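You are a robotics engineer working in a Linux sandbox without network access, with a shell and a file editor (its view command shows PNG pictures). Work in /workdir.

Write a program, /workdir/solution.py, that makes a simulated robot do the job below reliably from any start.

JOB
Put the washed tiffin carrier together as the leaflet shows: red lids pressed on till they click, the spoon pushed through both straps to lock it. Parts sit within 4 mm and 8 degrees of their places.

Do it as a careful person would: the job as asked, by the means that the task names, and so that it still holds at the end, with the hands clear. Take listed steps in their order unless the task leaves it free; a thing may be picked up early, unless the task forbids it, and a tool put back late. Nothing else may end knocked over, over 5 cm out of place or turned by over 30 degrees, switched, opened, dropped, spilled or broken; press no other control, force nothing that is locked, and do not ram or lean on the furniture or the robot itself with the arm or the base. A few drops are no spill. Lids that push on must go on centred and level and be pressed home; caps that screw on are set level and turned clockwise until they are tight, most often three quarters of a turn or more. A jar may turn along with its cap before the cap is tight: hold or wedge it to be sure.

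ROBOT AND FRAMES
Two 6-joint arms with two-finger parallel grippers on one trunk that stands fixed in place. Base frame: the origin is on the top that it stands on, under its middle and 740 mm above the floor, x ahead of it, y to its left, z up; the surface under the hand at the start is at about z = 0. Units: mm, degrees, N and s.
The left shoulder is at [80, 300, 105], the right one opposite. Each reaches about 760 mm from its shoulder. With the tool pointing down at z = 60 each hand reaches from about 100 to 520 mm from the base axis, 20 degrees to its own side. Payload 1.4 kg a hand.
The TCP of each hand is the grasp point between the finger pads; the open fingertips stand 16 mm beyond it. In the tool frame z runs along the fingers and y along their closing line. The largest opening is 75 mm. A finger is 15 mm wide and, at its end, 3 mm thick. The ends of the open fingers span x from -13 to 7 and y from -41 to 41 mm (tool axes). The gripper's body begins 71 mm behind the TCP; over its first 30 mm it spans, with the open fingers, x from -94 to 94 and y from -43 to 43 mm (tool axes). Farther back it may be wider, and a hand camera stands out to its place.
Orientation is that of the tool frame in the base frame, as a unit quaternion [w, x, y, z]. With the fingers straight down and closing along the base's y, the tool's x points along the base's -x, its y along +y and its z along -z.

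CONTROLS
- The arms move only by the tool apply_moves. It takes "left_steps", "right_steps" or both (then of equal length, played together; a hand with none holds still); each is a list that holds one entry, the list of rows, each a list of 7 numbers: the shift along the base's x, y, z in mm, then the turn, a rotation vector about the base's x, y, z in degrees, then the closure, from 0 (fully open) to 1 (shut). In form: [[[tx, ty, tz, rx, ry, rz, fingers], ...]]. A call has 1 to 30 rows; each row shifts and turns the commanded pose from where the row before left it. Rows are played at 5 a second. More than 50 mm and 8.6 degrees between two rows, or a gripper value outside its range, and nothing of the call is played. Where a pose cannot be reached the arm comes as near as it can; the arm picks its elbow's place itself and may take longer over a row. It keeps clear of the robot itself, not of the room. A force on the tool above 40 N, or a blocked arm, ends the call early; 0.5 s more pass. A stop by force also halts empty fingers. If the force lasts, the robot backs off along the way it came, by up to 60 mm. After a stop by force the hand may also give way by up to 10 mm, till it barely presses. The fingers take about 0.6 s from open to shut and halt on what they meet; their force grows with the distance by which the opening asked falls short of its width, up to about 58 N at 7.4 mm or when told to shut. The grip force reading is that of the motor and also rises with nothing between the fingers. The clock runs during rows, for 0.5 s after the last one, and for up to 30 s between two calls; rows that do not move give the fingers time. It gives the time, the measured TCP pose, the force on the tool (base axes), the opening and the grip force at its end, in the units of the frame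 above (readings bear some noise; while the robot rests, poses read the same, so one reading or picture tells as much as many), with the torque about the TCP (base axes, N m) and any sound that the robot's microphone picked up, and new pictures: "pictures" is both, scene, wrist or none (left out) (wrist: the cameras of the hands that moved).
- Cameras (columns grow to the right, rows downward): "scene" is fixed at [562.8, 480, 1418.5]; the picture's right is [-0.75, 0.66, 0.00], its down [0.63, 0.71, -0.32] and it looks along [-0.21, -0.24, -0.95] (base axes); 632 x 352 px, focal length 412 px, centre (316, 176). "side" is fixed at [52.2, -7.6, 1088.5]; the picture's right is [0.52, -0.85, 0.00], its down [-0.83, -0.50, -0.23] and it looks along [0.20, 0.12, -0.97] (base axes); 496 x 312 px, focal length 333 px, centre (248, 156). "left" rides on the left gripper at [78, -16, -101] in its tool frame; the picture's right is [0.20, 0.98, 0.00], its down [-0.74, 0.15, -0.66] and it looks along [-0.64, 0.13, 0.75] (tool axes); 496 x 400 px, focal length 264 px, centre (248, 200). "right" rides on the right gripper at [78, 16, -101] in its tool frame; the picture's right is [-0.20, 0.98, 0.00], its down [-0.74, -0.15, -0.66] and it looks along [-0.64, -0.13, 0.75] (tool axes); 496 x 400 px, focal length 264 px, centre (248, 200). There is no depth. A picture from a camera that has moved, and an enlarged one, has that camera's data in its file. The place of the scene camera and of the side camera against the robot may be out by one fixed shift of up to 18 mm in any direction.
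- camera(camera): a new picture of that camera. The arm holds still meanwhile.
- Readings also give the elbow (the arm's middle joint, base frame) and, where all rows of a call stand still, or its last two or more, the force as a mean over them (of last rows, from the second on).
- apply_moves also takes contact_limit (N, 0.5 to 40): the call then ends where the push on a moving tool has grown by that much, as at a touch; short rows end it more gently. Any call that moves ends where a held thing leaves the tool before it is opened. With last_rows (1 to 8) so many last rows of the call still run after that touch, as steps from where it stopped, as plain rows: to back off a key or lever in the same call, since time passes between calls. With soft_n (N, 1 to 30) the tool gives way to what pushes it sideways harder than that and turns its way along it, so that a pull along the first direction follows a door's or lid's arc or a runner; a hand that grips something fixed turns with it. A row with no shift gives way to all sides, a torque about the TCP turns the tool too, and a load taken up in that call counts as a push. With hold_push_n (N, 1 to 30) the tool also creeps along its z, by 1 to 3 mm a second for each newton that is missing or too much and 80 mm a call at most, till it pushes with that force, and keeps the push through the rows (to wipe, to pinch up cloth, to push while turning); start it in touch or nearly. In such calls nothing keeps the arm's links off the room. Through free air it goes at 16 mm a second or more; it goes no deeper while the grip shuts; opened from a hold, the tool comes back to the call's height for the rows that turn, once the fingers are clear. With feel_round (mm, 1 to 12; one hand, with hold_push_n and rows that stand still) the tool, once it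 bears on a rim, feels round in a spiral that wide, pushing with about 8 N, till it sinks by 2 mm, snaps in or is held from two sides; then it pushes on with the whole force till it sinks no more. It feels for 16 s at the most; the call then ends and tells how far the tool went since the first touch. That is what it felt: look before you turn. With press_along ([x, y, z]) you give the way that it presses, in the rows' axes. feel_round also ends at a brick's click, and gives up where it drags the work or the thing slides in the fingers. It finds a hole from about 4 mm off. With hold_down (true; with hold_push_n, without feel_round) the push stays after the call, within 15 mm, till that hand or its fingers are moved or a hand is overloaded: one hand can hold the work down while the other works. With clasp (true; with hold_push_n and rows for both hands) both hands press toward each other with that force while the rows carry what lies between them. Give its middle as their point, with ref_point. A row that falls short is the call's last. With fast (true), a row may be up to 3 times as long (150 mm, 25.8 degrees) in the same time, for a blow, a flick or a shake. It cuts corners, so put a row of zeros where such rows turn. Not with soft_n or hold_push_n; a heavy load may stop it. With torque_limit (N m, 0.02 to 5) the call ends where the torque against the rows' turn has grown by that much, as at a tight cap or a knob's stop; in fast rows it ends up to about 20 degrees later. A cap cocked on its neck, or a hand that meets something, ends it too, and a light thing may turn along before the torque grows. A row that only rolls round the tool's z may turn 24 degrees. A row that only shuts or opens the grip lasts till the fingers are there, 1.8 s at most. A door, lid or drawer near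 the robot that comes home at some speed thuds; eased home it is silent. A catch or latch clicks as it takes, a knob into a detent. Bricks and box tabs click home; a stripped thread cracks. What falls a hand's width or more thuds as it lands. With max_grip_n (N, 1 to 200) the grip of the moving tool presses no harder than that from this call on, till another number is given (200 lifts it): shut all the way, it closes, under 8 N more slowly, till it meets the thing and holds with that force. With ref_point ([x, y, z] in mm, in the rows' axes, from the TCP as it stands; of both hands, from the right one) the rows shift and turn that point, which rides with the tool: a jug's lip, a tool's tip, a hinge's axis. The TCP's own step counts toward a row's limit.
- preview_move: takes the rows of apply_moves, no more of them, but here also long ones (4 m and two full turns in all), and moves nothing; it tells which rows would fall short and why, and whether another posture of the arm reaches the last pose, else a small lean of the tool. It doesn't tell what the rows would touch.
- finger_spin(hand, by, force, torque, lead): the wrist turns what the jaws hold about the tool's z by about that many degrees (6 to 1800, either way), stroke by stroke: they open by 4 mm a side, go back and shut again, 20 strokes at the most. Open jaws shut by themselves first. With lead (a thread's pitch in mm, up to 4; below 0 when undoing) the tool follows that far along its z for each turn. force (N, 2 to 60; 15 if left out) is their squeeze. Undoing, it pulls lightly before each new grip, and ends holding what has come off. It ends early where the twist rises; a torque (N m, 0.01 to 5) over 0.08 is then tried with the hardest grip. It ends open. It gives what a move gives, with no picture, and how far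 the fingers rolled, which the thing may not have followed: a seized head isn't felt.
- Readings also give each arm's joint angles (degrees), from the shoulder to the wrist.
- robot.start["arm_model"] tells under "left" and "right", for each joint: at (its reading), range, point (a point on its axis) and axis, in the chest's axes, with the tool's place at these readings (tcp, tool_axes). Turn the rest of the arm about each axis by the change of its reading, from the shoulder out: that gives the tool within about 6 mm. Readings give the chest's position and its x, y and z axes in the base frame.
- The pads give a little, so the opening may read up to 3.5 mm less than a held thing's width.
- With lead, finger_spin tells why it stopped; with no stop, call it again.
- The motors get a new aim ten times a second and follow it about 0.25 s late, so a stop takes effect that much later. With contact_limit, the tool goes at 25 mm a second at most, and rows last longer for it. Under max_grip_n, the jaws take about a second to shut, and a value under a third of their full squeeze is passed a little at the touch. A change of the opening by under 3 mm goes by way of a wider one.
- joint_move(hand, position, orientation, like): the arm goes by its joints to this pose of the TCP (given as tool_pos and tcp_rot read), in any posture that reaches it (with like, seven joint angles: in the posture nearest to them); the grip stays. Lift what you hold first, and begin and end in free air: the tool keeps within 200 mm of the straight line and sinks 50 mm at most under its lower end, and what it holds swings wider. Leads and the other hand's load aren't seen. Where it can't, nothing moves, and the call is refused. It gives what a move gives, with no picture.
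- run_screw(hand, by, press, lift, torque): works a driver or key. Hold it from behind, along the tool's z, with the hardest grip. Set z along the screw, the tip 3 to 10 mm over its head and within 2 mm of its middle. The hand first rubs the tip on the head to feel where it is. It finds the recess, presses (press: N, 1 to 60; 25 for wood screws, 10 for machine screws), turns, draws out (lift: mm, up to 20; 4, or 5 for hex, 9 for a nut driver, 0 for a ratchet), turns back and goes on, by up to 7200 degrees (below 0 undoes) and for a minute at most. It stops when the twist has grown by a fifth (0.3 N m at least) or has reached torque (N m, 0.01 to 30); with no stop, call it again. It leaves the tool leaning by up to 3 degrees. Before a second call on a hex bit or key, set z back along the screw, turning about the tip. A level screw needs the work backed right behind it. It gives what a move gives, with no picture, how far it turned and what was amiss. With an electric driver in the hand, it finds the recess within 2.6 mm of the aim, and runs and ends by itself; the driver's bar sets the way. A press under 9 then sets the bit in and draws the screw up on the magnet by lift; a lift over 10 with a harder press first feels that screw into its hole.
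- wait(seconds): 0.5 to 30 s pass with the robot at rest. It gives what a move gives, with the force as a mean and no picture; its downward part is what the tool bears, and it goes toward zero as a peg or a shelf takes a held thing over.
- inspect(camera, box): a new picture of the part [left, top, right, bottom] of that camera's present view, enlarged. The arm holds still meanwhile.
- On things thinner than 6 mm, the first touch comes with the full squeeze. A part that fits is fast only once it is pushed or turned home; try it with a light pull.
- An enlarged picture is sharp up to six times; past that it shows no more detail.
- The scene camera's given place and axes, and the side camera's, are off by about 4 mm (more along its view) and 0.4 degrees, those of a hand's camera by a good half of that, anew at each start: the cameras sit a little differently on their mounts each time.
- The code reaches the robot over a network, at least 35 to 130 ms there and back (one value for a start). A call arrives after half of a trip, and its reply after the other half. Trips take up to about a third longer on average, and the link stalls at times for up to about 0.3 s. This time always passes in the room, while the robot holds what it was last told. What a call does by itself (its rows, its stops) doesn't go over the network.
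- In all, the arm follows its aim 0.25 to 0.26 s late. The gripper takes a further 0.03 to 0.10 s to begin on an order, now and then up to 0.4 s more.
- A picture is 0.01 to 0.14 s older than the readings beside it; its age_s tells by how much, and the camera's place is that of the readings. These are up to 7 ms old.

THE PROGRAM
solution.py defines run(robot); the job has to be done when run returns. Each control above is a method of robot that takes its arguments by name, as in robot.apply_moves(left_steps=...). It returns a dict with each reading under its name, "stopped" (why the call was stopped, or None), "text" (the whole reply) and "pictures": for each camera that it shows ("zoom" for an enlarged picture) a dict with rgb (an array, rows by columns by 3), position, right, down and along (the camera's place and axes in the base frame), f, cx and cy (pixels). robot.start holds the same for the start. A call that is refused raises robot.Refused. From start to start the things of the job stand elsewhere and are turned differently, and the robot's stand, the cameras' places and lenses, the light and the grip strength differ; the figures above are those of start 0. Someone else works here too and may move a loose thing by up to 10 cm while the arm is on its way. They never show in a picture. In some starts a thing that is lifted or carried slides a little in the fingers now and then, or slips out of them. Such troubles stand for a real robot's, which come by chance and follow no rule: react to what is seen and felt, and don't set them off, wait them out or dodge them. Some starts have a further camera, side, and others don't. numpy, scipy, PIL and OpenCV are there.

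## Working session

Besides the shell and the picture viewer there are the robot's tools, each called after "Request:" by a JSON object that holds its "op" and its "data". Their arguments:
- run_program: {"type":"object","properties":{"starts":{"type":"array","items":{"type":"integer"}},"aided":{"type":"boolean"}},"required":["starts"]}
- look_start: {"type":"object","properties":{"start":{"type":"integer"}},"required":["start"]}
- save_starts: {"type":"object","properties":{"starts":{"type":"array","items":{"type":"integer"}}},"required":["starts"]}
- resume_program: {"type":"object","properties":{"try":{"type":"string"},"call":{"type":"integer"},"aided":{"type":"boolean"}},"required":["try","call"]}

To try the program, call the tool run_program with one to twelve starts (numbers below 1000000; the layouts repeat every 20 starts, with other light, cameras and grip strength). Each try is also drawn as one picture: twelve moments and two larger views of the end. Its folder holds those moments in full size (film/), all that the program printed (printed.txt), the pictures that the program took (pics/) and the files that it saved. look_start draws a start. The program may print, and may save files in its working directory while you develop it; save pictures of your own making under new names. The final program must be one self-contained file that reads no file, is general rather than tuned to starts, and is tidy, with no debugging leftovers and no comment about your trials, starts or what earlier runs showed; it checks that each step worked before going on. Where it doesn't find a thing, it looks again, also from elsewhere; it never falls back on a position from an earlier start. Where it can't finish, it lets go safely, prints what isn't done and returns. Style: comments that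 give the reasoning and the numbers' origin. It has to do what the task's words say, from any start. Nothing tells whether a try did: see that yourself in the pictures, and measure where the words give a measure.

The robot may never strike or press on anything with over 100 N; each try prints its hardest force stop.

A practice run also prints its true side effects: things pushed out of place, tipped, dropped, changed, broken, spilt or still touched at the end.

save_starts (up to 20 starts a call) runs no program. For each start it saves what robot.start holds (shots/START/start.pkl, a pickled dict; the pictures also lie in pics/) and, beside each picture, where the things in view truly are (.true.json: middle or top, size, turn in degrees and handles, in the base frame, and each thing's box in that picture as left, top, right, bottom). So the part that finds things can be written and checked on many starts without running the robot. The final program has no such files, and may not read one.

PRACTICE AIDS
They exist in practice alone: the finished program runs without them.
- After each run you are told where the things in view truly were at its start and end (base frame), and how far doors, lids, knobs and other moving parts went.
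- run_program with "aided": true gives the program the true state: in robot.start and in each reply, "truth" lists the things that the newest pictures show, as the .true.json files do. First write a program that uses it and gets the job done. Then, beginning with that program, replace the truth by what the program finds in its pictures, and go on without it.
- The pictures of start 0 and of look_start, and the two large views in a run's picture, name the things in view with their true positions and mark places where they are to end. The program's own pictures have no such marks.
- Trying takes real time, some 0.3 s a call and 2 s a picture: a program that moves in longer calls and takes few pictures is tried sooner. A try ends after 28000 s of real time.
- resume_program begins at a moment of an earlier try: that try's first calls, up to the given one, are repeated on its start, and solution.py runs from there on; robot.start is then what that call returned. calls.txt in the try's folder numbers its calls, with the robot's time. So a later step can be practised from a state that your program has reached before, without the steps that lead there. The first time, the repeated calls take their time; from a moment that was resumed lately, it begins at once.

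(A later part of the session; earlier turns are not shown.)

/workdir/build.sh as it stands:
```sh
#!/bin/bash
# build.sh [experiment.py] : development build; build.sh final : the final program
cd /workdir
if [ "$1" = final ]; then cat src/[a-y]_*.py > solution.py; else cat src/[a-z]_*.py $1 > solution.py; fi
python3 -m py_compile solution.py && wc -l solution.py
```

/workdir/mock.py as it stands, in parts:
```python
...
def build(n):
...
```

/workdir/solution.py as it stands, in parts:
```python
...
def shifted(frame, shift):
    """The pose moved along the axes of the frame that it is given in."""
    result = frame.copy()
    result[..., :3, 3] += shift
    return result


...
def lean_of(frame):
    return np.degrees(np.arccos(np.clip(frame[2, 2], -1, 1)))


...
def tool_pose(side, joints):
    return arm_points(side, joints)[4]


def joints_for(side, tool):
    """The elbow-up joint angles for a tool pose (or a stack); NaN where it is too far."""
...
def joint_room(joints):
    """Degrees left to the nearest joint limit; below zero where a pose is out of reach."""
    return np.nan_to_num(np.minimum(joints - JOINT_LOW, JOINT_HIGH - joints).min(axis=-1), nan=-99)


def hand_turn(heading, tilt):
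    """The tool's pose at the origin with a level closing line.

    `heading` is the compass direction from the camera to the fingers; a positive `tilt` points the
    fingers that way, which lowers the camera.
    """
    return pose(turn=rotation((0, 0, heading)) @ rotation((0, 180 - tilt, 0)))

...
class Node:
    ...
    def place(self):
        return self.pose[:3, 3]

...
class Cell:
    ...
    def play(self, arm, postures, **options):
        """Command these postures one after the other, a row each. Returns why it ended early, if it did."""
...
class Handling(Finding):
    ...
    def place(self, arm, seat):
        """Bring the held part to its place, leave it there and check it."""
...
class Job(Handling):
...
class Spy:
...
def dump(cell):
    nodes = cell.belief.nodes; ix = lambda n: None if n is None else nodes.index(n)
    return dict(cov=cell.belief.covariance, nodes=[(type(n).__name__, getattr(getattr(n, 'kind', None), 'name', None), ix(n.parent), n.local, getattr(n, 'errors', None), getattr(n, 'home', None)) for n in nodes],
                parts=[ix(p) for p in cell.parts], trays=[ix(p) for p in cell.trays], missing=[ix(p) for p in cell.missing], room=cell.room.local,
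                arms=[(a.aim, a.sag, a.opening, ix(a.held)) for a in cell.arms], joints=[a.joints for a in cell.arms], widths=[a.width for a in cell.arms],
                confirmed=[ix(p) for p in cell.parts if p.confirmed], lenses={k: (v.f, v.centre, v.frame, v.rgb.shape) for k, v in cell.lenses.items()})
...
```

```bash
cd /workdir && cat src/d_planning0.py | head -190; ls runs | tail -30 | tr '\n' ' '; cat runs/022_start23/calls.txt | sed -n '120,126p' | cut -c1-300
```

```text
# ======================================================================================
# Keeping clear: the arm as balls, the room as solids, and ways between them
# ======================================================================================

FINGERS = {side: finger_shape(side) for side in BOTH}
PALMS = {side: palm_shape(side) for side in BOTH}
# The fingertips go into tight places and are covered finely, the rest more loosely.
FINGER_BALLS = np.vstack([balls_round(solid, slack) for solid, slack in zip(FINGERS[1].solids, (1.6, 3.5, 7.0))])
PALM_BALLS = {side: np.vstack([balls_round(solid, 7.0) for solid in PALMS[side].solids]) for side in BOTH}
MM_PER_DEGREE = np.array([8.0, 8.0, 7.0, 4.5, 3.2, 2.5])  # how far each joint swings the far end of the hand
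CLEAR = 30.0  # clearances are worked out up to this
ROOMY = 24.0  # with this much the arm may go at full pace
AMPLE = 8.0  # close to the parts, more clearance than this is no better
HOPELESS = -3.0  # the balls stand out of the hand by 2 to 7 mm, so a slight overlap need not be a touch


def link_rods(side, joints):
    """End points and radii of upper arm, elbow, forearm and wrist link; the forearm is set off by 60 mm."""
    shoulder, elbow, knuckle, wrist, _ = arm_points(side, joints)
    axis = unit(np.cross(UP, (wrist - arm_foot(side)) * [1, 1, 0]))
    along, bend = unit(knuckle - elbow), np.radians(ELBOW_STRAIGHT)
    bump = elbow + 60 * (np.sin(bend) * along + np.cos(bend) * np.cross(along, axis))
    return [(shoulder, elbow, 46.0), (elbow, bump, 55.0), (bump, knuckle, 40.0), (knuckle, wrist, 42.0)]


class Obstacles:
    """Solids in the base frame, sorted out by their bounds before any exact distance is taken."""

    def __init__(self, solids):
        self.solids = list(solids)
        self.low, self.high = np.array([solid.bounds for solid in self.solids]).transpose(1, 0, 2)

    def clearance(self, middles, radii):
        """For each of several sets of balls, the least gap to anything."""
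        gaps = np.full(middles.shape[:2], CLEAR)
        reach = radii + CLEAR
        low, high = (middles - reach[:, None]).transpose(2, 0, 1), (middles + reach[:, None]).transpose(2, 0, 1)
        near = ((low.min(axis=2).T[:, None] < self.high) & (high.max(axis=2).T[:, None] > self.low)).all(axis=2)
        for index in np.flatnonzero(near.any(axis=0)):
            sets = np.flatnonzero(near[:, index])
            close = np.ones((len(sets), len(radii)), bool)
            for axis in range(3):
                close &= (low[axis, sets] < self.high[index, axis]) & (high[axis, sets] > self.low[index, axis])
            which, ball = np.nonzero(close)
            if len(ball):
                gap = self.solids[index].distance(middles[sets[which], ball]) - radii[ball]
                gaps[sets[which], ball] = np.minimum(gaps[sets[which], ball], gap)
        return gaps.min(axis=1)


class Reach:
    """What one arm can do among obstacles, with a given opening and load (balls in the tool's axes).

    Joint angles are meant as the arm reads them; `offsets` and `mount` turn them into the true pose.
    """

    def __init__(self, side, offsets, mount, solids, opening, load=None):
        self.side, self.offsets, self.mount = side, offsets, mount
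        self.obstacles = Obstacles(solids)
        fingers = [FINGER_BALLS * (1, s, 1, 1) + (0, s * opening / 2, 0, 0) for s in BOTH]
        self.balls = np.vstack(fingers + [PALM_BALLS[side]] + ([] if load is None else [load]))
        # The wrist motor is always close to the forearm; what sticks out may swing into the own arm.
        self.outer = norm(self.balls[:, :3] - (-44, 0, -166)) > 110

    def joints(self, tools):
        return joints_for(self.side, inverse(self.mount) @ tools) - self.offsets

    def tools(self, joints):
        return self.mount @ tool_pose(self.side, joints + self.offsets)

    def room(self, joints):
        return np.minimum(joint_room(joints), joint_room(joints + self.offsets))

    def clearance(self, joints):
        """The least gap (mm) between arm, hand or load and anything else, for a stack of postures."""
        return np.concatenate([self._clearance(joints[k:k + 100]) for k in range(0, len(joints), 100)] + [[]])

    def _clearance(self, joints):
        hand = carry(self.tools(joints), self.balls[:, :3])
        gap = self.obstacles.clearance(hand, self.balls[:, 3])
        rods = link_rods(self.side, joints + self.offsets)
        shares = [np.linspace(0.45, 1, 5), np.array([1.0]), np.linspace(0.15, 1, 7), np.array([1.0])]
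        links = np.concatenate([a[:, None] + share[:, None] * (b - a)[:, None]
                                for (a, b, _), share in zip(rods, shares)], axis=1)
        radii = np.concatenate([[rod[2]] * len(share) for rod, share in zip(rods, shares)])
        gap = np.minimum(gap, self.obstacles.clearance(carry(self.mount, links), radii))
        outer, sizes = hand[:, self.outer][:, ::3], self.balls[self.outer, 3][::3]
        for (a, b, radius), spare in ((rods[0], 15), (rods[2], -10)):
            own = segment_gap(outer, a[:, None], b[:, None]) - sizes - radius - spare
            gap = np.minimum(gap, own.min(axis=1))
        # Near joint 1's axis a small step of the wrist would swing the whole arm round.
        return np.minimum(gap, norm((rods[3][1] - arm_foot(self.side))[:, :2]) - 70)

    def ease(self, tools):
        """For rows of tool poses: the least clearance along each row, less a toll near the joints' limits.

        An elbow that is nearly straight has to swing far for a small step, which makes the hand unsteady.
        """
        joints = self.joints(tools)
        room, bend = self.room(joints).min(axis=1), joints[..., 2].min(axis=1) - JOINT_LOW[2]
        gaps = np.where(room > 1, 1.5 * AMPLE, -np.inf)
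        for k in range(tools.shape[1]):
            alive = gaps > HOPELESS
            gaps[alive] = np.minimum(gaps[alive], self.clearance(joints[alive, k]))
        return np.where(gaps > HOPELESS, gaps - np.maximum(1.5 * (5 - room), (22 - bend) / 3).clip(0), -np.inf)

    def lead(self, start):
        """Postures that lead out of a tight place, along the straight line of the tool with most room."""
        if self.clearance(start[None])[0] >= ROOMY:
            return [start]
        ways = unit([way for way in itertools.product((-1, 0, 1), (-1, 0, 1), (0, 1)) if any(way)])
        tool = self.tools(start)
        flat = upright(0, 0, 0, yaw_of(tool))[:3, :3]
        joints = self.joints(np.array([[shifted(tool, flat @ way * far) for far in range(10, 170, 10)] for way in ways]))
        gaps = np.full(joints.shape[:2], -np.inf)
        within = self.room(joints) > 1
        gaps[within] = self.clearance(joints[within])
        least = np.minimum.accumulate(gaps, axis=1)
        worths = np.minimum(least, 12) + np.minimum(gaps, ROOMY + 2) / 2 - np.arange(gaps.shape[1]) / 20
        way, far = np.unravel_index(np.argmax(worths), worths.shape)
        if not np.isfinite(worths[way, far]):
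            return [start]
        return [start, *joints[way, far % 7:far + 1:7]]

    def route(self, start, goal):
        """Postures that lead from start to goal in straight joint moves, or None."""
        ends = self.clearance(np.array([start, goal]))
        if self.clearance(np.linspace(start, goal, int(norm((goal - start) * MM_PER_DEGREE) / 10) + 3)).min() >= min(ends.min(), ROOMY) - 1 > 8:
            return [start, goal]
        first, last = self.lead(start), self.lead(goal)
        middle = self.way(first[-1], last[-1], ROOMY) or self.way(first[-1], last[-1], 10.0)
        return middle and first[:-1] + middle + last[-2::-1]

    def way(self, start, goal, margin):
        """Postures that lead from start to goal with a margin, or None.

        Two trees of free moves grow toward each other. Next to its ends, which may lie in tight
        places, the way needs only as much room as these have.
        """
        ends = np.array([start, goal])
        tight = self.clearance(ends)
        tight = np.minimum(0.8 * tight, tight - 1)

        def free_part(a, b):
            """How much of the move from a to b is free (0 to 1)."""
            shares = np.linspace(0, 1, int(norm((b - a) * MM_PER_DEGREE) / 14) + 2)[1:]
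            for first in range(0, len(shares), 24):
                joints = a + shares[first:first + 24, None] * (b - a)
                needed = (tight + 0.1 * norm((joints[:, None] - ends) * MM_PER_DEGREE)).min(axis=1)
                blocked = np.flatnonzero(self.clearance(joints) < np.minimum(needed, margin))
                if len(blocked):
                    return shares[first + blocked[0] - 1] if first + blocked[0] else 0.0
            return 1.0

        def grow(tree, aim):
            branch = min(tree, key=lambda chain: norm((chain[-1] - aim) * MM_PER_DEGREE))
            share = free_part(branch[-1], aim)
            if share > 0:
                tree.append(branch + [branch[-1] + (share if share == 1 else 0.8 * share) * (aim - branch[-1])])
            return share

        rng = np.random.default_rng(0)
        trees, aim = ([[start]], [[goal]]), goal
        for attempt in range(600):
            first, second = trees[attempt % 2], trees[1 - attempt % 2]
            if grow(first, aim) > 0 and grow(second, first[-1][-1]) == 1:
                chain = trees[0][-1] + trees[1][-1][-2::-1]
                break
            spread = rng.choice([60, 150, 300]) / MM_PER_DEGREE
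            aim = second[rng.integers(len(second))][-1] + rng.normal(size=6) * spread
            aim = np.clip(aim, JOINT_LOW + 2 + np.abs(self.offsets), JOINT_HIGH - 2 - np.abs(self.offsets))
        else:
            return None
        for _ in range(12 if len(chain) > 2 else 0):  # cut corners
            (i, j), (u, v) = np.sort(rng.choice(len(chain) - 1, 2, replace=False)), rng.random(2)
            a, b = chain[i] + u * (chain[i + 1] - chain[i]), chain[j] + v * (chain[j + 1] - chain[j])
            if free_part(a, b) == 1:
                chain = chain[:i + 1] + [a, b] + chain[j + 1:]
        short, at = [chain[0]], 0
        while at < len(chain) - 1:
            at = next(k for k in range(len(chain) - 1, at, -1) if k == at + 1 or free_part(chain[at], chain[k]) == 1)
            short.append(chain[at])
        return short
015_start0 015_start4 016_start10 016_start2 016_start3 016_start4 016_start5 016_start6 016_start7 016_start8 016_start9 017_start0 017_start1 017_start3 017_start4 018_start2 019_start3 019_start7 020_start0 021_start21 021_start23 021_start24 021_start25 021_start27 021_start28 021_start30 021_start32 021_start34 021_start36 022_start23 120 130.6 s apply_moves
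121 131.7 s wait
122 131.7 s camera
123 133.0 s apply_moves
124 133.9 s apply_moves
125 134.7 s apply_moves
126 135.4 s apply_moves
```

```bash
cd /workdir && cat > e10.py <<'EOF'
def run(robot):
    cell = Job(Spy(robot)); rng = np.random.default_rng(1); data = []
    for arm in cell.arms:
        s = arm.side
        for tool in (shifted(hand_turn(0, 20), (400, s * 290, 270)), shifted(hand_turn(-s * 40, 35), (330, s * 60, 280)), shifted(hand_turn(0, 40), (560, s * 230, 280))):
            q = joints_for(s, tool)
            if joint_room(q) < 3: print('skip', q); continue
            up = joints_for(s, shifted(tool_pose(s, arm.aim), (0, 0, max(0, 270 - arm.tool.place[2]))))
            cell.play(arm, list(np.linspace(arm.aim, up, 6)[1:]) + list(np.linspace(up, q, 24)[1:]))
            for k in range(36):
                before = arm.joints
                aim = q + rng.normal(size=6) * [1, 1, 1, 1.5, 1.5, 1.5] * 0.8 if k % 3 == 0 else arm.aim + rng.normal(size=6) * [.25, .25, .25, .5, .5, .5]
                reply = {}; cell.play(arm, [aim])
                data.append((s, before, aim, arm.joints, arm.force))
        cell.play(arm, list(np.linspace(arm.aim, joints_for(s, shifted(hand_turn(0, 20), (400, s * 300, 280))), 24)[1:]))
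    pickle.dump(data, open('fric.pkl', 'wb')); print('ok')
EOF
./build.sh e10.py && python3 - <<'EOF'
import solution as S, numpy as np
for s in (1,-1):
  for tool in (S.shifted(S.hand_turn(0, 20), (400, s * 290, 270)), S.shifted(S.hand_turn(-s * 40, 35), (330, s * 60, 280)), S.shifted(S.hand_turn(0, 40), (560, s * 230, 280))):
    q=S.joints_for(s,tool); print(q, S.joint_room(q))
EOF
```

```text
2659 solution.py
[ 1.76 17.62 48.43 93.96 90.6   1.66] -5.96396995893835
[41.95  5.7  65.84 73.47 91.12  1.6 ] 14.527667463076654
[ 9.31   nan   nan   nan 95.97  7.16] -99.0
[ 1.76 17.62 48.43 93.96 90.6   1.66] -5.96396995893835
[41.95  5.7  65.84 73.47 91.12  1.6 ] 14.527667463076654
[ 9.31   nan   nan   nan 95.97  7.16] -99.0
```

```bash
cd /workdir && python3 - <<'EOF'
import solution as S, numpy as np
for q in ([0,15,55,70,90,0], [42,6,66,73,91,2], [15,35,25,50,100,30],[60,11,70,50,116,35]):
    T=S.tool_pose(1,np.array(q,float)); print(q, T[:3,3].round(), 180-S.lean_of(T), S.joint_room(np.array(q,float)))
EOF
```

```text
[0, 15, 55, 70, 90, 0] [479. 300. 288.] 40.0 18.0
[42, 6, 66, 73, 91, 2] [331.  58. 278.] 35.01246069108768 15.0
[15, 35, 25, 50, 100, 30] [610. 160. 377.] 70.3165019205863 3.240000000000002
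[60, 11, 70, 50, 116, 35] [332. -70. 281.] 53.86697723413886 38.0
```

```bash
cd /workdir && python3 - <<'EOF'
s=open('e10.py').read()
a=s.index("        for tool in"); b=s.index("            up = ")
s=s[:a]+"        for q in np.array([[0,15,55,70,90,0], [42,6,66,73,91,2], [60,11,70,50,116,35], [20,38,35,65,100,30]], float):\n"+s[b:]
s=s.replace("joints_for(s, shifted(hand_turn(0, 20), (400, s * 300, 280)))","np.array([0,15,55,70,90,0.])")
open('e10.py','w').write(s)
import solution as S, numpy as np
T=S.tool_pose(1,np.array([20,38,35,65,100,30.])); print(T[:3,3])
EOF
cat e10.py; ./build.sh e10.py
```

```text
[562.87 124.59 236.92]
def run(robot):
    cell = Job(Spy(robot)); rng = np.random.default_rng(1); data = []
    for arm in cell.arms:
        s = arm.side
        for q in np.array([[0,15,55,70,90,0], [42,6,66,73,91,2], [60,11,70,50,116,35], [20,38,35,65,100,30]], float):
            up = joints_for(s, shifted(tool_pose(s, arm.aim), (0, 0, max(0, 270 - arm.tool.place[2]))))
            cell.play(arm, list(np.linspace(arm.aim, up, 6)[1:]) + list(np.linspace(up, q, 24)[1:]))
            for k in range(36):
                before = arm.joints
                aim = q + rng.normal(size=6) * [1, 1, 1, 1.5, 1.5, 1.5] * 0.8 if k % 3 == 0 else arm.aim + rng.normal(size=6) * [.25, .25, .25, .5, .5, .5]
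                reply = {}; cell.play(arm, [aim])
                data.append((s, before, aim, arm.joints, arm.force))
        cell.play(arm, list(np.linspace(arm.aim, np.array([0,15,55,70,90,0.]), 24)[1:]))
    pickle.dump(data, open('fric.pkl', 'wb')); print('ok')
2657 solution.py
```

Request:
{"op": "run_program", "data": {"starts": [21,23,24,25,27,28,30,32], "aided": true}}

```text
start 21: the program crashed; ended at 0 s after 0 calls; force stops 0; side effects: none; picture: runs/023_start21/film.png
truly, at the start (base frame, mm): tiffin frame middle [350.0, 150.0, 92.0], turned -90.0 degrees; two-well tin middle [290.0, 330.0, 28.0], turned -50.0 degrees; pickle pot middle [246.0, 113.0, 15.0], turned 122.0 degrees; pickle pot middle [72.0, 89.0, 15.0], turned -161.0 degrees; two-well tin middle [290.0, 490.0, 28.0], turned -50.0 degrees; pickle pot middle [295.0, -141.0, 19.0], turned -90.0 degrees; pickle pot middle [212.0, -373.0, 15.0], turned 88.0 degrees; deep grooved tin middle [450.0, 330.0, 33.0], turned -50.0 degrees; long divider middle [495.0, -180.0, 18.0], turned -90.0 degrees; short divider middle [445.0, -180.0, 18.0], turned -90.0 degrees; flat inner lid middle [629.0, -222.0, 7.0], turned 123.0 degrees; black-knobbed lid middle [450.0, 490.0, 15.0], turned -90.0 degrees; carrying handle middle [340.0, -287.0, 32.0], turned 0.0 degrees; locking spoon middle [235.0, -90.0, 14.0], turned -90.0 degrees; pickle pot lid middle [368.0, 15.0, 9.0], turned -90.0 degrees; pickle pot lid middle [161.0, 118.0, 5.0], turned -108.0 degrees
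truly, at the end (base frame, mm): tiffin frame middle [350.0, 150.0, 92.0], turned -90.0 degrees; two-well tin middle [290.0, 330.0, 28.0], turned -50.0 degrees; pickle pot middle [246.0, 113.0, 15.0], turned 122.0 degrees; pickle pot middle [72.0, 89.0, 15.0], turned -161.0 degrees; two-well tin middle [290.0, 490.0, 28.0], turned -50.0 degrees; pickle pot middle [295.0, -141.0, 19.0], turned -90.0 degrees; pickle pot middle [212.0, -373.0, 15.0], turned 88.0 degrees; deep grooved tin middle [450.0, 330.0, 33.0], turned -50.0 degrees; long divider middle [495.0, -180.0, 18.0], turned -90.0 degrees; short divider middle [445.0, -180.0, 18.0], turned -90.0 degrees; flat inner lid middle [629.0, -222.0, 7.0], turned 123.0 degrees; black-knobbed lid middle [450.0, 490.0, 15.0], turned -90.0 degrees; carrying handle middle [340.0, -287.0, 32.0], turned 0.0 degrees; locking spoon middle [235.0, -90.0, 14.0], turned -90.0 degrees; pickle pot lid middle [368.0, 15.0, 9.0], turned -90.0 degrees; pickle pot lid middle [161.0, 118.0, 5.0], turned -108.0 degrees
  r = _umath_linalg.det(a, signature=signature)
Traceback (most recent call last):
  File "solution.py", line 2650, in run
    cell.play(arm, list(np.linspace(arm.aim, up, 6)[1:]) + list(np.linspace(up, q, 24)[1:]))
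    ~~~~~~~~~^^^^^^^^^^^^^^^^^^^^^^^^^^^^^^^^^^^^^^^^^^^^^^^^^^^^^^^^^^^^^^^^^^^^^^^^^^^^^^^
  File "solution.py", line 1492, in play
    turns = rotation_vector(tools[1:, :3, :3] @ np.swapaxes(tools[:-1, :3, :3], 1, 2))
  File "solution.py", line 21, in rotation_vector
    return np.degrees(Rotation.from_matrix(matrix[..., :3, :3]).as_rotvec())
                      ~~~~~~~~~~~~~~~~~~~~^^^^^^^^^^^^^^^^^^^^^
  File "scipy/spatial/transform/_rotation.pyx", line 1159, in scipy.spatial.transform._rotation.Rotation.from_matrix
numpy.linalg.LinAlgError: SVD did not converge

start 23: the program crashed; ended at 0 s after 0 calls; force stops 0; side effects: none; picture: runs/023_start23/film.png
truly, at the start (base frame, mm): tiffin frame middle [229.0, 152.0, 92.0], turned 3.0 degrees; two-well tin middle [290.0, 330.0, 28.0], turned -50.0 degrees; pickle pot middle [579.0, -146.0, 15.0], turned -58.0 degrees; pickle pot middle [586.0, -272.0, 15.0], turned 15.0 degrees; two-well tin middle [290.0, 490.0, 28.0], turned -50.0 degrees; pickle pot middle [57.0, -89.0, 15.0], turned 162.0 degrees; pickle pot middle [494.0, -279.0, 19.0], turned 7.0 degrees; deep grooved tin middle [450.0, 330.0, 33.0], turned -50.0 degrees; long divider middle [495.0, -180.0, 18.0], turned -90.0 degrees; short divider middle [445.0, -180.0, 18.0], turned -90.0 degrees; flat inner lid middle [468.0, -25.0, 11.0], turned -90.0 degrees; black-knobbed lid middle [450.0, 490.0, 15.0], turned -90.0 degrees; carrying handle middle [336.0, -362.0, 28.0], turned 169.0 degrees; locking spoon middle [235.0, -90.0, 14.0], turned -90.0 degrees; pickle pot lid middle [475.0, 125.0, 5.0], turned 172.0 degrees; pickle pot lid middle [319.0, 24.0, 9.0], turned 104.0 degrees
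truly, at the end (base frame, mm): tiffin frame middle [229.0, 152.0, 92.0], turned 3.0 degrees; two-well tin middle [290.0, 330.0, 28.0], turned -50.0 degrees; pickle pot middle [579.0, -146.0, 15.0], turned -58.0 degrees; pickle pot middle [586.0, -272.0, 15.0], turned 15.0 degrees; two-well tin middle [290.0, 490.0, 28.0], turned -50.0 degrees; pickle pot middle [57.0, -89.0, 15.0], turned 162.0 degrees; pickle pot middle [494.0, -279.0, 19.0], turned 7.0 degrees; deep grooved tin middle [450.0, 330.0, 33.0], turned -50.0 degrees; long divider middle [495.0, -180.0, 18.0], turned -90.0 degrees; short divider middle [445.0, -180.0, 18.0], turned -90.0 degrees; flat inner lid middle [468.0, -25.0, 11.0], turned -90.0 degrees; black-knobbed lid middle [450.0, 490.0, 15.0], turned -90.0 degrees; carrying handle middle [336.0, -362.0, 28.0], turned 169.0 degrees; locking spoon middle [235.0, -90.0, 14.0], turned -90.0 degrees; pickle pot lid middle [475.0, 125.0, 5.0], turned 172.0 degrees; pickle pot lid middle [319.0, 24.0, 9.0], turned 104.0 degrees
  r = _umath_linalg.det(a, signature=signature)
Traceback (most recent call last):
  File "solution.py", line 2650, in run
    cell.play(arm, list(np.linspace(arm.aim, up, 6)[1:]) + list(np.linspace(up, q, 24)[1:]))
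    ~~~~~~~~~^^^^^^^^^^^^^^^^^^^^^^^^^^^^^^^^^^^^^^^^^^^^^^^^^^^^^^^^^^^^^^^^^^^^^^^^^^^^^^^
  File "solution.py", line 1492, in play
    turns = rotation_vector(tools[1:, :3, :3] @ np.swapaxes(tools[:-1, :3, :3], 1, 2))
  File "solution.py", line 21, in rotation_vector
    return np.degrees(Rotation.from_matrix(matrix[..., :3, :3]).as_rotvec())
                      ~~~~~~~~~~~~~~~~~~~~^^^^^^^^^^^^^^^^^^^^^
  File "scipy/spatial/transform/_rotation.pyx", line 1159, in scipy.spatial.transform._rotation.Rotation.from_matrix
numpy.linalg.LinAlgError: SVD did not converge

start 24: the program crashed; ended at 0 s after 0 calls; force stops 0; side effects: none; picture: runs/023_start24/film.png
truly, at the start (base frame, mm): tiffin frame middle [300.0, 0.0, 92.0], turned -90.0 degrees; two-well tin middle [240.0, 181.0, 28.0], turned -51.0 degrees; pickle pot middle [124.0, -17.0, 15.0], turned 125.0 degrees; pickle pot middle [258.0, -282.0, 19.0], turned -154.0 degrees; two-well tin middle [244.0, 341.0, 28.0], turned -51.0 degrees; pickle pot middle [544.0, -345.0, 15.0], turned 94.0 degrees; pickle pot middle [24.0, -173.0, 15.0], turned -139.0 degrees; deep grooved tin middle [400.0, 178.0, 33.0], turned -51.0 degrees; long divider middle [445.0, -330.0, 18.0], turned -90.0 degrees; short divider middle [395.0, -330.0, 18.0], turned -90.0 degrees; flat inner lid middle [418.0, -175.0, 11.0], turned -90.0 degrees; black-knobbed lid middle [404.0, 338.0, 15.0], turned -91.0 degrees; carrying handle middle [290.0, -437.0, 32.0], turned 0.0 degrees; locking spoon middle [185.0, -240.0, 14.0], turned -90.0 degrees; pickle pot lid middle [265.0, -121.0, 9.0], turned -69.0 degrees; pickle pot lid middle [318.0, -213.0, 9.0], turned -90.0 degrees
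truly, at the end (base frame, mm): tiffin frame middle [300.0, 0.0, 92.0], turned -90.0 degrees; two-well tin middle [240.0, 181.0, 28.0], turned -51.0 degrees; pickle pot middle [124.0, -17.0, 15.0], turned 125.0 degrees; pickle pot middle [258.0, -282.0, 19.0], turned -154.0 degrees; two-well tin middle [244.0, 341.0, 28.0], turned -51.0 degrees; pickle pot middle [544.0, -345.0, 15.0], turned 94.0 degrees; pickle pot middle [24.0, -173.0, 15.0], turned -139.0 degrees; deep grooved tin middle [400.0, 178.0, 33.0], turned -51.0 degrees; long divider middle [445.0, -330.0, 18.0], turned -90.0 degrees; short divider middle [395.0, -330.0, 18.0], turned -90.0 degrees; flat inner lid middle [418.0, -175.0, 11.0], turned -90.0 degrees; black-knobbed lid middle [404.0, 338.0, 15.0], turned -91.0 degrees; carrying handle middle [290.0, -437.0, 32.0], turned 0.0 degrees; locking spoon middle [185.0, -240.0, 14.0], turned -90.0 degrees; pickle pot lid middle [265.0, -121.0, 9.0], turned -69.0 degrees; pickle pot lid middle [318.0, -213.0, 9.0], turned -90.0 degrees
  r = _umath_linalg.det(a, signature=signature)
Traceback (most recent call last):
  File "solution.py", line 2650, in run
    cell.play(arm, list(np.linspace(arm.aim, up, 6)[1:]) + list(np.linspace(up, q, 24)[1:]))
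    ~~~~~~~~~^^^^^^^^^^^^^^^^^^^^^^^^^^^^^^^^^^^^^^^^^^^^^^^^^^^^^^^^^^^^^^^^^^^^^^^^^^^^^^^
  File "solution.py", line 1492, in play
    turns = rotation_vector(tools[1:, :3, :3] @ np.swapaxes(tools[:-1, :3, :3], 1, 2))
  File "solution.py", line 21, in rotation_vector
    return np.degrees(Rotation.from_matrix(matrix[..., :3, :3]).as_rotvec())
                      ~~~~~~~~~~~~~~~~~~~~^^^^^^^^^^^^^^^^^^^^^
  File "scipy/spatial/transform/_rotation.pyx", line 1159, in scipy.spatial.transform._rotation.Rotation.from_matrix
numpy.linalg.LinAlgError: SVD did not converge

start 25: the program crashed; ended at 0 s after 0 calls; force stops 0; side effects: none; picture: runs/023_start25/film.png
truly, at the start (base frame, mm): tiffin frame middle [304.0, 150.0, 92.0], turned -5.0 degrees; two-well tin middle [290.0, 330.0, 28.0], turned -50.0 degrees; pickle pot middle [379.0, -168.0, 19.0], turned 105.0 degrees; pickle pot middle [236.0, -242.0, 19.0], turned -33.0 degrees; two-well tin middle [290.0, 490.0, 28.0], turned -50.0 degrees; pickle pot middle [258.0, -382.0, 15.0], turned 10.0 degrees; pickle pot middle [452.0, -45.0, 19.0], turned -56.0 degrees; deep grooved tin middle [467.0, 315.0, 33.0], turned 94.0 degrees; long divider middle [495.0, -180.0, 18.0], turned -90.0 degrees; short divider middle [445.0, -180.0, 18.0], turned -90.0 degrees; flat inner lid middle [591.0, -148.0, 7.0], turned -85.0 degrees; black-knobbed lid middle [450.0, 490.0, 15.0], turned -90.0 degrees; carrying handle middle [364.0, -271.0, 32.0], turned -176.0 degrees; locking spoon middle [235.0, -90.0, 14.0], turned -90.0 degrees; pickle pot lid middle [161.0, 53.0, 5.0], turned -97.0 degrees; pickle pot lid middle [442.0, 97.0, 5.0], turned 167.0 degrees
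truly, at the end (base frame, mm): tiffin frame middle [304.0, 150.0, 92.0], turned -5.0 degrees; two-well tin middle [290.0, 330.0, 28.0], turned -50.0 degrees; pickle pot middle [379.0, -168.0, 19.0], turned 105.0 degrees; pickle pot middle [236.0, -242.0, 19.0], turned -33.0 degrees; two-well tin middle [290.0, 490.0, 28.0], turned -50.0 degrees; pickle pot middle [258.0, -382.0, 15.0], turned 10.0 degrees; pickle pot middle [452.0, -45.0, 19.0], turned -56.0 degrees; deep grooved tin middle [467.0, 315.0, 33.0], turned 94.0 degrees; long divider middle [495.0, -180.0, 18.0], turned -90.0 degrees; short divider middle [445.0, -180.0, 18.0], turned -90.0 degrees; flat inner lid middle [591.0, -148.0, 7.0], turned -85.0 degrees; black-knobbed lid middle [450.0, 490.0, 15.0], turned -90.0 degrees; carrying handle middle [364.0, -271.0, 32.0], turned -176.0 degrees; locking spoon middle [235.0, -90.0, 14.0], turned -90.0 degrees; pickle pot lid middle [161.0, 53.0, 5.0], turned -97.0 degrees; pickle pot lid middle [442.0, 97.0, 5.0], turned 167.0 degrees
  r = _umath_linalg.det(a, signature=signature)
Traceback (most recent call last):
  File "solution.py", line 2650, in run
    cell.play(arm, list(np.linspace(arm.aim, up, 6)[1:]) + list(np.linspace(up, q, 24)[1:]))
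    ~~~~~~~~~^^^^^^^^^^^^^^^^^^^^^^^^^^^^^^^^^^^^^^^^^^^^^^^^^^^^^^^^^^^^^^^^^^^^^^^^^^^^^^^
  File "solution.py", line 1492, in play
    turns = rotation_vector(tools[1:, :3, :3] @ np.swapaxes(tools[:-1, :3, :3], 1, 2))
  File "solution.py", line 21, in rotation_vector
    return np.degrees(Rotation.from_matrix(matrix[..., :3, :3]).as_rotvec())
                      ~~~~~~~~~~~~~~~~~~~~^^^^^^^^^^^^^^^^^^^^^
  File "scipy/spatial/transform/_rotation.pyx", line 1159, in scipy.spatial.transform._rotation.Rotation.from_matrix
numpy.linalg.LinAlgError: SVD did not converge

start 27: the program crashed; ended at 0 s after 0 calls; force stops 0; side effects: none; picture: runs/023_start27/film.png
truly, at the start (base frame, mm): tiffin frame middle [282.0, 1.0, 92.0], turned -89.0 degrees; two-well tin middle [240.0, 180.0, 28.0], turned -50.0 degrees; pickle pot middle [130.0, -42.0, 15.0], turned 19.0 degrees; pickle pot middle [245.0, -213.0, 19.0], turned -90.0 degrees; two-well tin middle [240.0, 340.0, 28.0], turned -50.0 degrees; pickle pot middle [89.0, -147.0, 15.0], turned 17.0 degrees; pickle pot middle [569.0, -273.0, 15.0], turned -119.0 degrees; deep grooved tin middle [400.0, 180.0, 33.0], turned -50.0 degrees; long divider middle [445.0, -330.0, 18.0], turned -90.0 degrees; short divider middle [395.0, -330.0, 18.0], turned -90.0 degrees; flat inner lid middle [418.0, -175.0, 11.0], turned -90.0 degrees; black-knobbed lid middle [400.0, 340.0, 15.0], turned -90.0 degrees; carrying handle middle [352.0, -522.0, 28.0], turned -177.0 degrees; locking spoon middle [185.0, -240.0, 14.0], turned -90.0 degrees; pickle pot lid middle [261.0, -135.0, 9.0], turned -22.0 degrees; pickle pot lid middle [1.0, -139.0, 5.0], turned -10.0 degrees
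truly, at the end (base frame, mm): tiffin frame middle [282.0, 1.0, 92.0], turned -89.0 degrees; two-well tin middle [240.0, 180.0, 28.0], turned -50.0 degrees; pickle pot middle [130.0, -42.0, 15.0], turned 19.0 degrees; pickle pot middle [245.0, -213.0, 19.0], turned -90.0 degrees; two-well tin middle [240.0, 340.0, 28.0], turned -50.0 degrees; pickle pot middle [89.0, -147.0, 15.0], turned 17.0 degrees; pickle pot middle [569.0, -273.0, 15.0], turned -119.0 degrees; deep grooved tin middle [400.0, 180.0, 33.0], turned -50.0 degrees; long divider middle [445.0, -330.0, 18.0], turned -90.0 degrees; short divider middle [395.0, -330.0, 18.0], turned -90.0 degrees; flat inner lid middle [418.0, -175.0, 11.0], turned -90.0 degrees; black-knobbed lid middle [400.0, 340.0, 15.0], turned -90.0 degrees; carrying handle middle [352.0, -522.0, 28.0], turned -177.0 degrees; locking spoon middle [185.0, -240.0, 14.0], turned -90.0 degrees; pickle pot lid middle [261.0, -135.0, 9.0], turned -22.0 degrees; pickle pot lid middle [1.0, -139.0, 5.0], turned -10.0 degrees
  r = _umath_linalg.det(a, signature=signature)
Traceback (most recent call last):
  File "solution.py", line 2650, in run
    cell.play(arm, list(np.linspace(arm.aim, up, 6)[1:]) + list(np.linspace(up, q, 24)[1:]))
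    ~~~~~~~~~^^^^^^^^^^^^^^^^^^^^^^^^^^^^^^^^^^^^^^^^^^^^^^^^^^^^^^^^^^^^^^^^^^^^^^^^^^^^^^^
  File "solution.py", line 1492, in play
    turns = rotation_vector(tools[1:, :3, :3] @ np.swapaxes(tools[:-1, :3, :3], 1, 2))
  File "solution.py", line 21, in rotation_vector
    return np.degrees(Rotation.from_matrix(matrix[..., :3, :3]).as_rotvec())
                      ~~~~~~~~~~~~~~~~~~~~^^^^^^^^^^^^^^^^^^^^^
  File "scipy/spatial/transform/_rotation.pyx", line 1159, in scipy.spatial.transform._rotation.Rotation.from_matrix
numpy.linalg.LinAlgError: SVD did not converge

start 28: the program crashed; ended at 0 s after 0 calls; force stops 0; side effects: none; picture: runs/023_start28/film.png
truly, at the start (base frame, mm): tiffin frame middle [315.0, 132.0, 92.0], turned -91.0 degrees; two-well tin middle [290.0, 330.0, 28.0], turned -50.0 degrees; pickle pot middle [147.0, 191.0, 15.0], turned -38.0 degrees; pickle pot middle [330.0, -313.0, 19.0], turned 71.0 degrees; two-well tin middle [290.0, 490.0, 28.0], turned -50.0 degrees; pickle pot middle [109.0, 49.0, 15.0], turned 4.0 degrees; pickle pot middle [433.0, -293.0, 19.0], turned -48.0 degrees; deep grooved tin middle [450.0, 330.0, 33.0], turned -50.0 degrees; long divider middle [495.0, -200.0, 18.0], turned -90.0 degrees; short divider middle [445.0, -200.0, 18.0], turned -90.0 degrees; flat inner lid middle [468.0, -45.0, 11.0], turned -90.0 degrees; black-knobbed lid middle [450.0, 490.0, 15.0], turned -90.0 degrees; carrying handle middle [239.0, -371.0, 28.0], turned -174.0 degrees; locking spoon middle [235.0, -110.0, 14.0], turned -90.0 degrees; pickle pot lid middle [476.0, 113.0, 5.0], turned -109.0 degrees; pickle pot lid middle [193.0, 98.0, 5.0], turned 133.0 degrees
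truly, at the end (base frame, mm): tiffin frame middle [315.0, 132.0, 92.0], turned -91.0 degrees; two-well tin middle [290.0, 330.0, 28.0], turned -50.0 degrees; pickle pot middle [147.0, 191.0, 15.0], turned -38.0 degrees; pickle pot middle [330.0, -313.0, 19.0], turned 71.0 degrees; two-well tin middle [290.0, 490.0, 28.0], turned -50.0 degrees; pickle pot middle [109.0, 49.0, 15.0], turned 4.0 degrees; pickle pot middle [433.0, -293.0, 19.0], turned -48.0 degrees; deep grooved tin middle [450.0, 330.0, 33.0], turned -50.0 degrees; long divider middle [495.0, -200.0, 18.0], turned -90.0 degrees; short divider middle [445.0, -200.0, 18.0], turned -90.0 degrees; flat inner lid middle [468.0, -45.0, 11.0], turned -90.0 degrees; black-knobbed lid middle [450.0, 490.0, 15.0], turned -90.0 degrees; carrying handle middle [239.0, -371.0, 28.0], turned -174.0 degrees; locking spoon middle [235.0, -110.0, 14.0], turned -90.0 degrees; pickle pot lid middle [476.0, 113.0, 5.0], turned -109.0 degrees; pickle pot lid middle [193.0, 98.0, 5.0], turned 133.0 degrees
  r = _umath_linalg.det(a, signature=signature)
Traceback (most recent call last):
  File "solution.py", line 2650, in run
    cell.play(arm, list(np.linspace(arm.aim, up, 6)[1:]) + list(np.linspace(up, q, 24)[1:]))
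    ~~~~~~~~~^^^^^^^^^^^^^^^^^^^^^^^^^^^^^^^^^^^^^^^^^^^^^^^^^^^^^^^^^^^^^^^^^^^^^^^^^^^^^^^
  File "solution.py", line 1492, in play
    turns = rotation_vector(tools[1:, :3, :3] @ np.swapaxes(tools[:-1, :3, :3], 1, 2))
  File "solution.py", line 21, in rotation_vector
    return np.degrees(Rotation.from_matrix(matrix[..., :3, :3]).as_rotvec())
                      ~~~~~~~~~~~~~~~~~~~~^^^^^^^^^^^^^^^^^^^^^
  File "scipy/spatial/transform/_rotation.pyx", line 1159, in scipy.spatial.transform._rotation.Rotation.from_matrix
numpy.linalg.LinAlgError: SVD did not converge

start 30: the program crashed; ended at 0 s after 0 calls; force stops 0; side effects: none; picture: runs/023_start30/film.png
truly, at the start (base frame, mm): tiffin frame middle [350.0, 150.0, 92.0], turned -90.0 degrees; two-well tin middle [290.0, 330.0, 28.0], turned -50.0 degrees; pickle pot middle [366.0, -134.0, 19.0], turned -12.0 degrees; pickle pot middle [204.0, 133.0, 15.0], turned -44.0 degrees; two-well tin middle [290.0, 490.0, 28.0], turned -50.0 degrees; pickle pot middle [62.0, -159.0, 15.0], turned 35.0 degrees; pickle pot middle [295.0, -219.0, 19.0], turned -90.0 degrees; deep grooved tin middle [450.0, 330.0, 33.0], turned -50.0 degrees; long divider middle [495.0, -180.0, 18.0], turned -90.0 degrees; short divider middle [445.0, -180.0, 18.0], turned -90.0 degrees; flat inner lid middle [468.0, -25.0, 11.0], turned -90.0 degrees; black-knobbed lid middle [450.0, 490.0, 15.0], turned -90.0 degrees; carrying handle middle [340.0, -287.0, 32.0], turned 0.0 degrees; locking spoon middle [235.0, -90.0, 14.0], turned -90.0 degrees; pickle pot lid middle [648.0, -118.0, 5.0], turned -14.0 degrees; pickle pot lid middle [314.0, -6.0, 9.0], turned -163.0 degrees
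truly, at the end (base frame, mm): tiffin frame middle [350.0, 150.0, 92.0], turned -90.0 degrees; two-well tin middle [290.0, 330.0, 28.0], turned -50.0 degrees; pickle pot middle [366.0, -134.0, 19.0], turned -12.0 degrees; pickle pot middle [204.0, 133.0, 15.0], turned -44.0 degrees; two-well tin middle [290.0, 490.0, 28.0], turned -50.0 degrees; pickle pot middle [62.0, -159.0, 15.0], turned 35.0 degrees; pickle pot middle [295.0, -219.0, 19.0], turned -90.0 degrees; deep grooved tin middle [450.0, 330.0, 33.0], turned -50.0 degrees; long divider middle [495.0, -180.0, 18.0], turned -90.0 degrees; short divider middle [445.0, -180.0, 18.0], turned -90.0 degrees; flat inner lid middle [468.0, -25.0, 11.0], turned -90.0 degrees; black-knobbed lid middle [450.0, 490.0, 15.0], turned -90.0 degrees; carrying handle middle [340.0, -287.0, 32.0], turned 0.0 degrees; locking spoon middle [235.0, -90.0, 14.0], turned -90.0 degrees; pickle pot lid middle [648.0, -118.0, 5.0], turned -14.0 degrees; pickle pot lid middle [314.0, -6.0, 9.0], turned -163.0 degrees
  r = _umath_linalg.det(a, signature=signature)
Traceback (most recent call last):
  File "solution.py", line 2650, in run
    cell.play(arm, list(np.linspace(arm.aim, up, 6)[1:]) + list(np.linspace(up, q, 24)[1:]))
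    ~~~~~~~~~^^^^^^^^^^^^^^^^^^^^^^^^^^^^^^^^^^^^^^^^^^^^^^^^^^^^^^^^^^^^^^^^^^^^^^^^^^^^^^^
  File "solution.py", line 1492, in play
    turns = rotation_vector(tools[1:, :3, :3] @ np.swapaxes(tools[:-1, :3, :3], 1, 2))
  File "solution.py", line 21, in rotation_vector
    return np.degrees(Rotation.from_matrix(matrix[..., :3, :3]).as_rotvec())
                      ~~~~~~~~~~~~~~~~~~~~^^^^^^^^^^^^^^^^^^^^^
  File "scipy/spatial/transform/_rotation.pyx", line 1159, in scipy.spatial.transform._rotation.Rotation.from_matrix
numpy.linalg.LinAlgError: SVD did not converge

start 32: the program crashed; ended at 0 s after 0 calls; force stops 0; side effects: none; picture: runs/023_start32/film.png
truly, at the start (base frame, mm): tiffin frame middle [392.0, 146.0, 92.0], turned -180.0 degrees; two-well tin middle [290.0, 330.0, 28.0], turned -50.0 degrees; pickle pot middle [83.0, -89.0, 15.0], turned 23.0 degrees; pickle pot middle [158.0, -221.0, 15.0], turned 171.0 degrees; two-well tin middle [290.0, 490.0, 28.0], turned -50.0 degrees; pickle pot middle [243.0, -288.0, 19.0], turned 18.0 degrees; pickle pot middle [376.0, -190.0, 19.0], turned -107.0 degrees; deep grooved tin middle [450.0, 330.0, 33.0], turned -50.0 degrees; long divider middle [495.0, -180.0, 18.0], turned -90.0 degrees; short divider middle [445.0, -180.0, 18.0], turned -90.0 degrees; flat inner lid middle [468.0, -25.0, 11.0], turned -90.0 degrees; black-knobbed lid middle [450.0, 490.0, 15.0], turned -90.0 degrees; carrying handle middle [369.0, -364.0, 28.0], turned -11.0 degrees; locking spoon middle [235.0, -90.0, 14.0], turned -90.0 degrees; pickle pot lid middle [120.0, 123.0, 5.0], turned 32.0 degrees; pickle pot lid middle [308.0, -61.0, 9.0], turned 67.0 degrees
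truly, at the end (base frame, mm): tiffin frame middle [392.0, 146.0, 92.0], turned -180.0 degrees; two-well tin middle [290.0, 330.0, 28.0], turned -50.0 degrees; pickle pot middle [83.0, -89.0, 15.0], turned 23.0 degrees; pickle pot middle [158.0, -221.0, 15.0], turned 171.0 degrees; two-well tin middle [290.0, 490.0, 28.0], turned -50.0 degrees; pickle pot middle [243.0, -288.0, 19.0], turned 18.0 degrees; pickle pot middle [376.0, -190.0, 19.0], turned -107.0 degrees; deep grooved tin middle [450.0, 330.0, 33.0], turned -50.0 degrees; long divider middle [495.0, -180.0, 18.0], turned -90.0 degrees; short divider middle [445.0, -180.0, 18.0], turned -90.0 degrees; flat inner lid middle [468.0, -25.0, 11.0], turned -90.0 degrees; black-knobbed lid middle [450.0, 490.0, 15.0], turned -90.0 degrees; carrying handle middle [369.0, -364.0, 28.0], turned -11.0 degrees; locking spoon middle [235.0, -90.0, 14.0], turned -90.0 degrees; pickle pot lid middle [120.0, 123.0, 5.0], turned 32.0 degrees; pickle pot lid middle [308.0, -61.0, 9.0], turned 67.0 degrees
  r = _umath_linalg.det(a, signature=signature)
Traceback (most recent call last):
  File "solution.py", line 2650, in run
    cell.play(arm, list(np.linspace(arm.aim, up, 6)[1:]) + list(np.linspace(up, q, 24)[1:]))
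    ~~~~~~~~~^^^^^^^^^^^^^^^^^^^^^^^^^^^^^^^^^^^^^^^^^^^^^^^^^^^^^^^^^^^^^^^^^^^^^^^^^^^^^^^
  File "solution.py", line 1492, in play
    turns = rotation_vector(tools[1:, :3, :3] @ np.swapaxes(tools[:-1, :3, :3], 1, 2))
  File "solution.py", line 21, in rotation_vector
    return np.degrees(Rotation.from_matrix(matrix[..., :3, :3]).as_rotvec())
                      ~~~~~~~~~~~~~~~~~~~~^^^^^^^^^^^^^^^^^^^^^
  File "scipy/spatial/transform/_rotation.pyx", line 1159, in scipy.spatial.transform._rotation.Rotation.from_matrix
numpy.linalg.LinAlgError: SVD did not converge
```

```bash
cd /workdir && cat mock.py | head -90
```

```text
# kinematic mock with perfect vision: python3 mock.py layouts... (V=1 verbose)
from hz import *
import hz, sys, json, time, re
os.chdir('/workdir/tmp/h')
NAMES = {'tiffin frame': FRAME, 'two-well tin': TWO_WELL_TIN, 'pickle pot': POT, 'deep grooved tin': GROOVED_TIN, 'long divider': LONG_DIVIDER, 'short divider': SHORT_DIVIDER, 'flat inner lid': FLAT_LID, 'black-knobbed lid': KNOB_LID, 'carrying handle': HANDLE, 'locking spoon': SPOON, 'pickle pot lid': POT_LID}
def truth(st):
    out = {}
    for f in glob.glob(f'/workdir/shots/{st}/pics/*.true.json'):
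        for x in json.load(open(f))['things']: out[(x['name'], tuple(x['centre']))] = x
    return [(NAMES[x['name']], x['centre'], x['yaw'], x['foot_top_z'][0]) for x in out.values()]
class Mock:
    class Refused(Exception): pass
    truth = None
    def __init__(s, n):
        s.start = pickle.load(open(f'/workdir/shots/{n}/start.pkl', 'rb')); s.t = 0; s.pics = 0; s.seat = None; s.T = {}; s.w = {}; s.F = {}
        for a in SIDE:
            w, x, y, z = s.start[f'{a}_tcp_rot']; s.T[a] = pose(s.start[f'{a}_tool_pos'], Rotation.from_quat([x, y, z, w]).as_matrix()); s.w[a] = 75.
    def reply(s):
        r = dict(stopped=None, time_s=s.t)
        for arm in s.cell.arms:
            a = arm.name; T = s.T[a]; F = np.zeros(3)
            if arm.held and s.seat and s.seat.part is arm.held:
                home = s.seat.pose @ s.seat.on_way(s.seat.way, 0); off = (inverse(home) @ T @ arm.held.local)[:3, 3]; d = off @ s.seat.axis
                if d < 0 and norm(off) < 15 and s.seat.kind is not SPOON:
                    T = shifted(T, -d * UP); F = -4 * d * UP
                    if s.seat.clicks: r['heard'] = 'snap'
            x, y, z, w = Rotation.from_matrix(T[:3, :3]).as_quat(); q = joints_for(arm.side, T)
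            if not np.isfinite(q).all(): raise RuntimeError('unreachable')
            r.update({f'{a}_tool_pos': T[:3, 3], f'{a}_tcp_rot': [w, x, y, z], f'{a}_joint angles': np.insert(q, 2, 0), f'{a}_grip_width': s.w[a], f'{a}_contact_force': F})
        return r
    def apply_moves(s, **k):
        for arm in s.cell.arms:
            a = arm.name
            for row in k.get(f'{a}_steps', [[]])[0]:
                if norm(np.array(row[:3])) > 50 or norm(np.array(row[3:6])) > 8.6: raise s.Refused('row too long')
                s.T[a] = pose(s.T[a][:3, 3] + row[:3], rotation(row[3:6]) @ s.T[a][:3, :3]); s.w[a] = 75 * (1 - row[6]); s.t += .2
                if row[6] == 1: s.w[a] = max(s.target.kind.width - 1, 1.5) if not arm.held else max(arm.held.kind.width - 1, 1.5)
        s.t += .6; return s.reply()
    def wait(s, seconds): s.t += seconds + .1; return s.reply()
def build(n):
    m = Mock(n); cell = m.cell = Job(Spy(m)); things = truth(n); B = n in (4, 7, 9, 16, 17, 19); sh = np.array((-50, -150, 0)) * B
    lids = [(POT_LID, np.append(np.array(re.findall(r'-?[\d.]+', l.split('[')[2])[:2], float), 0), 0, None) for f in glob.glob(f'/workdir/runs/0*_start{n}/log.txt') + glob.glob(f'/workdir/runs/0*_start{n+20}/log.txt') for l in open(f) if 'found red lid' in l]
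    for l in lids:
        if sum(t[0] is POT_LID for t in things) < 4 and all(norm(np.array(t[1][:2]) - l[1][:2]) > 40 for t in things): things.append(l)
    add = lambda kind, parent, T: cell.belief.add(Part(kind, parent, T), *np.zeros(6))
    cell.trays = [add(YELLOW_TRAY, None, upright(*(370, 410, 0) + sh)), add(CREAM_TRAY, None, upright(*(370, -130 - 20 * (n == 8), 0) + sh))]
    cell.room = Part(ROOM, cell.trays[0], inverse(cell.trays[0].pose) @ upright(*(550, 150, 0) + sh))
    for kind, c, yaw, z in things:
        cell.parts.append(add(kind, None, upright(*c[:2], cell.floor_at(np.array((*c[:2], 0.)))[0] + 10 * (kind is SPOON), yaw)))
        if kind in FIXTURES: cell.parts.append(add(FIXTURES[kind], cell.parts[-1], np.eye(4)))
    while sum(p.kind is POT_LID for p in cell.parts) < 4: cell.parts.append(add(POT_LID, None, min(cell.stands(Part(POT_LID, None, np.eye(4)))[:30], key=lambda p: p[1, 3])))
    cell.everything = cell.trays + cell.parts; cell.belief.covariance *= 1e-3
    def snap(name, box=None):
        m.pics += 1; lens = cell.lenses[name]
        if box is None: return lens
        p = copy.copy(lens); k = lens.width / (box[2] - box[0]); p.f = lens.f * k; p.centre = (lens.centre - box[:2]) * k; return p
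    def see(picture, camera, part, *a, **k): return cell.in_view(picture, camera, part) > 0.15
    def pick(arm, part, grip): m.target = part; return Job.pick(cell, arm, part, grip)
    def place(arm, seat):
        m.seat = seat
        try: return Job.place(cell, arm, seat)
        finally: m.seat = None
    def refind(part): print('   REFIND', part.kind.name); cell.parts = cell.parts
    cell.snap, cell.see, cell.pick, cell.place, cell.refind, cell.survey = snap, see, pick, place, refind, lambda kinds: [cell.rest(a) for a in cell.arms]
    return cell, m
if __name__ == '__main__':
    V = int(os.environ.get('V', 0)); hz.save_state = lambda c: None
    def quiet(*a):
        t = ' '.join(str(round(x, 1) if isinstance(x, float) else x) for x in a)
        if t.startswith(('TROUBLE', 'move')) or V and not t.startswith(('    glide', '   truth', '   width')): print('  ', t[:170])
    hz.say = quiet
    for n in map(int, sys.argv[1:]):
        t = time.process_time(); STATE['n'] = 0; cell, m = build(n)
        try: cell.assemble(cell.prepare()); r = 'DONE'
        except (Trouble, Missing) as e: r = f'FAILED {e}'
        print(n, r, 'calls', STATE['n'], 'pics', m.pics, 'robot s', round(m.t), 'cpu', round(time.process_time() - t), flush=True)
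```

```bash
cd /workdir && python3 - <<'EOF'
s=open('e10.py').read()
a=s.index("            up = "); b=s.index("            for k in range(36)")
s=s[:a]+"            cell.play(arm, list(np.linspace(arm.aim, q, 24)[1:]))\n"+s[b:]
open('e10.py','w').write(s)
EOF
./build.sh e10.py; cat > tmp/dry.py <<'EOF'
import mock, hz, sys
from mock import *
cell, m = build(3)
hz.Job0 = hz.Job
import types
src = open(sys.argv[1]).read().replace("cell = Job(Spy(robot))", "cell = CELL")
g = dict(vars(hz)); g['CELL'] = cell
exec(src, g); g['run'](m); print(STATE['n'], m.t)
EOF
python3 tmp/dry.py /workdir/e10.py
```

```text
2656 solution.pyTraceback (most recent call last):
  File "<string>", line 1496, in play
  File "<string>", line 2561, in call
  File "/workdir/mock.py", line 35, in apply_moves
    if norm(np.array(row[:3])) > 50 or norm(np.array(row[3:6])) > 8.6: raise s.Refused('row too long')
                                                                       ^^^^^^^^^^^^^^^^^^^^^^^^^^^^^^^
mock.Mock.Refused: row too long

During handling of the above exception, another exception occurred:

Traceback (most recent call last):
  File "/workdir/tmp/dry.py", line 8, in <module>
    exec(src, g); g['run'](m); print(STATE['n'], m.t)
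                  ~~~~~~~~^^^
  File "<string>", line 10, in run
  File "<string>", line 1498, in play
hz.Trouble: the robot refused a move: row too long
```

```bash
cd /workdir && sed -i 's/reply = {}; cell.play(arm, \[aim\])/cell.play(arm, [aim] if k % 3 else [(aim + arm.aim) \/ 2, aim])/' e10.py && ./build.sh e10.py && python3 tmp/dry.py /workdir/e10.py
```

```text
2656 solution.py
ok
298 301.59999999999644
```

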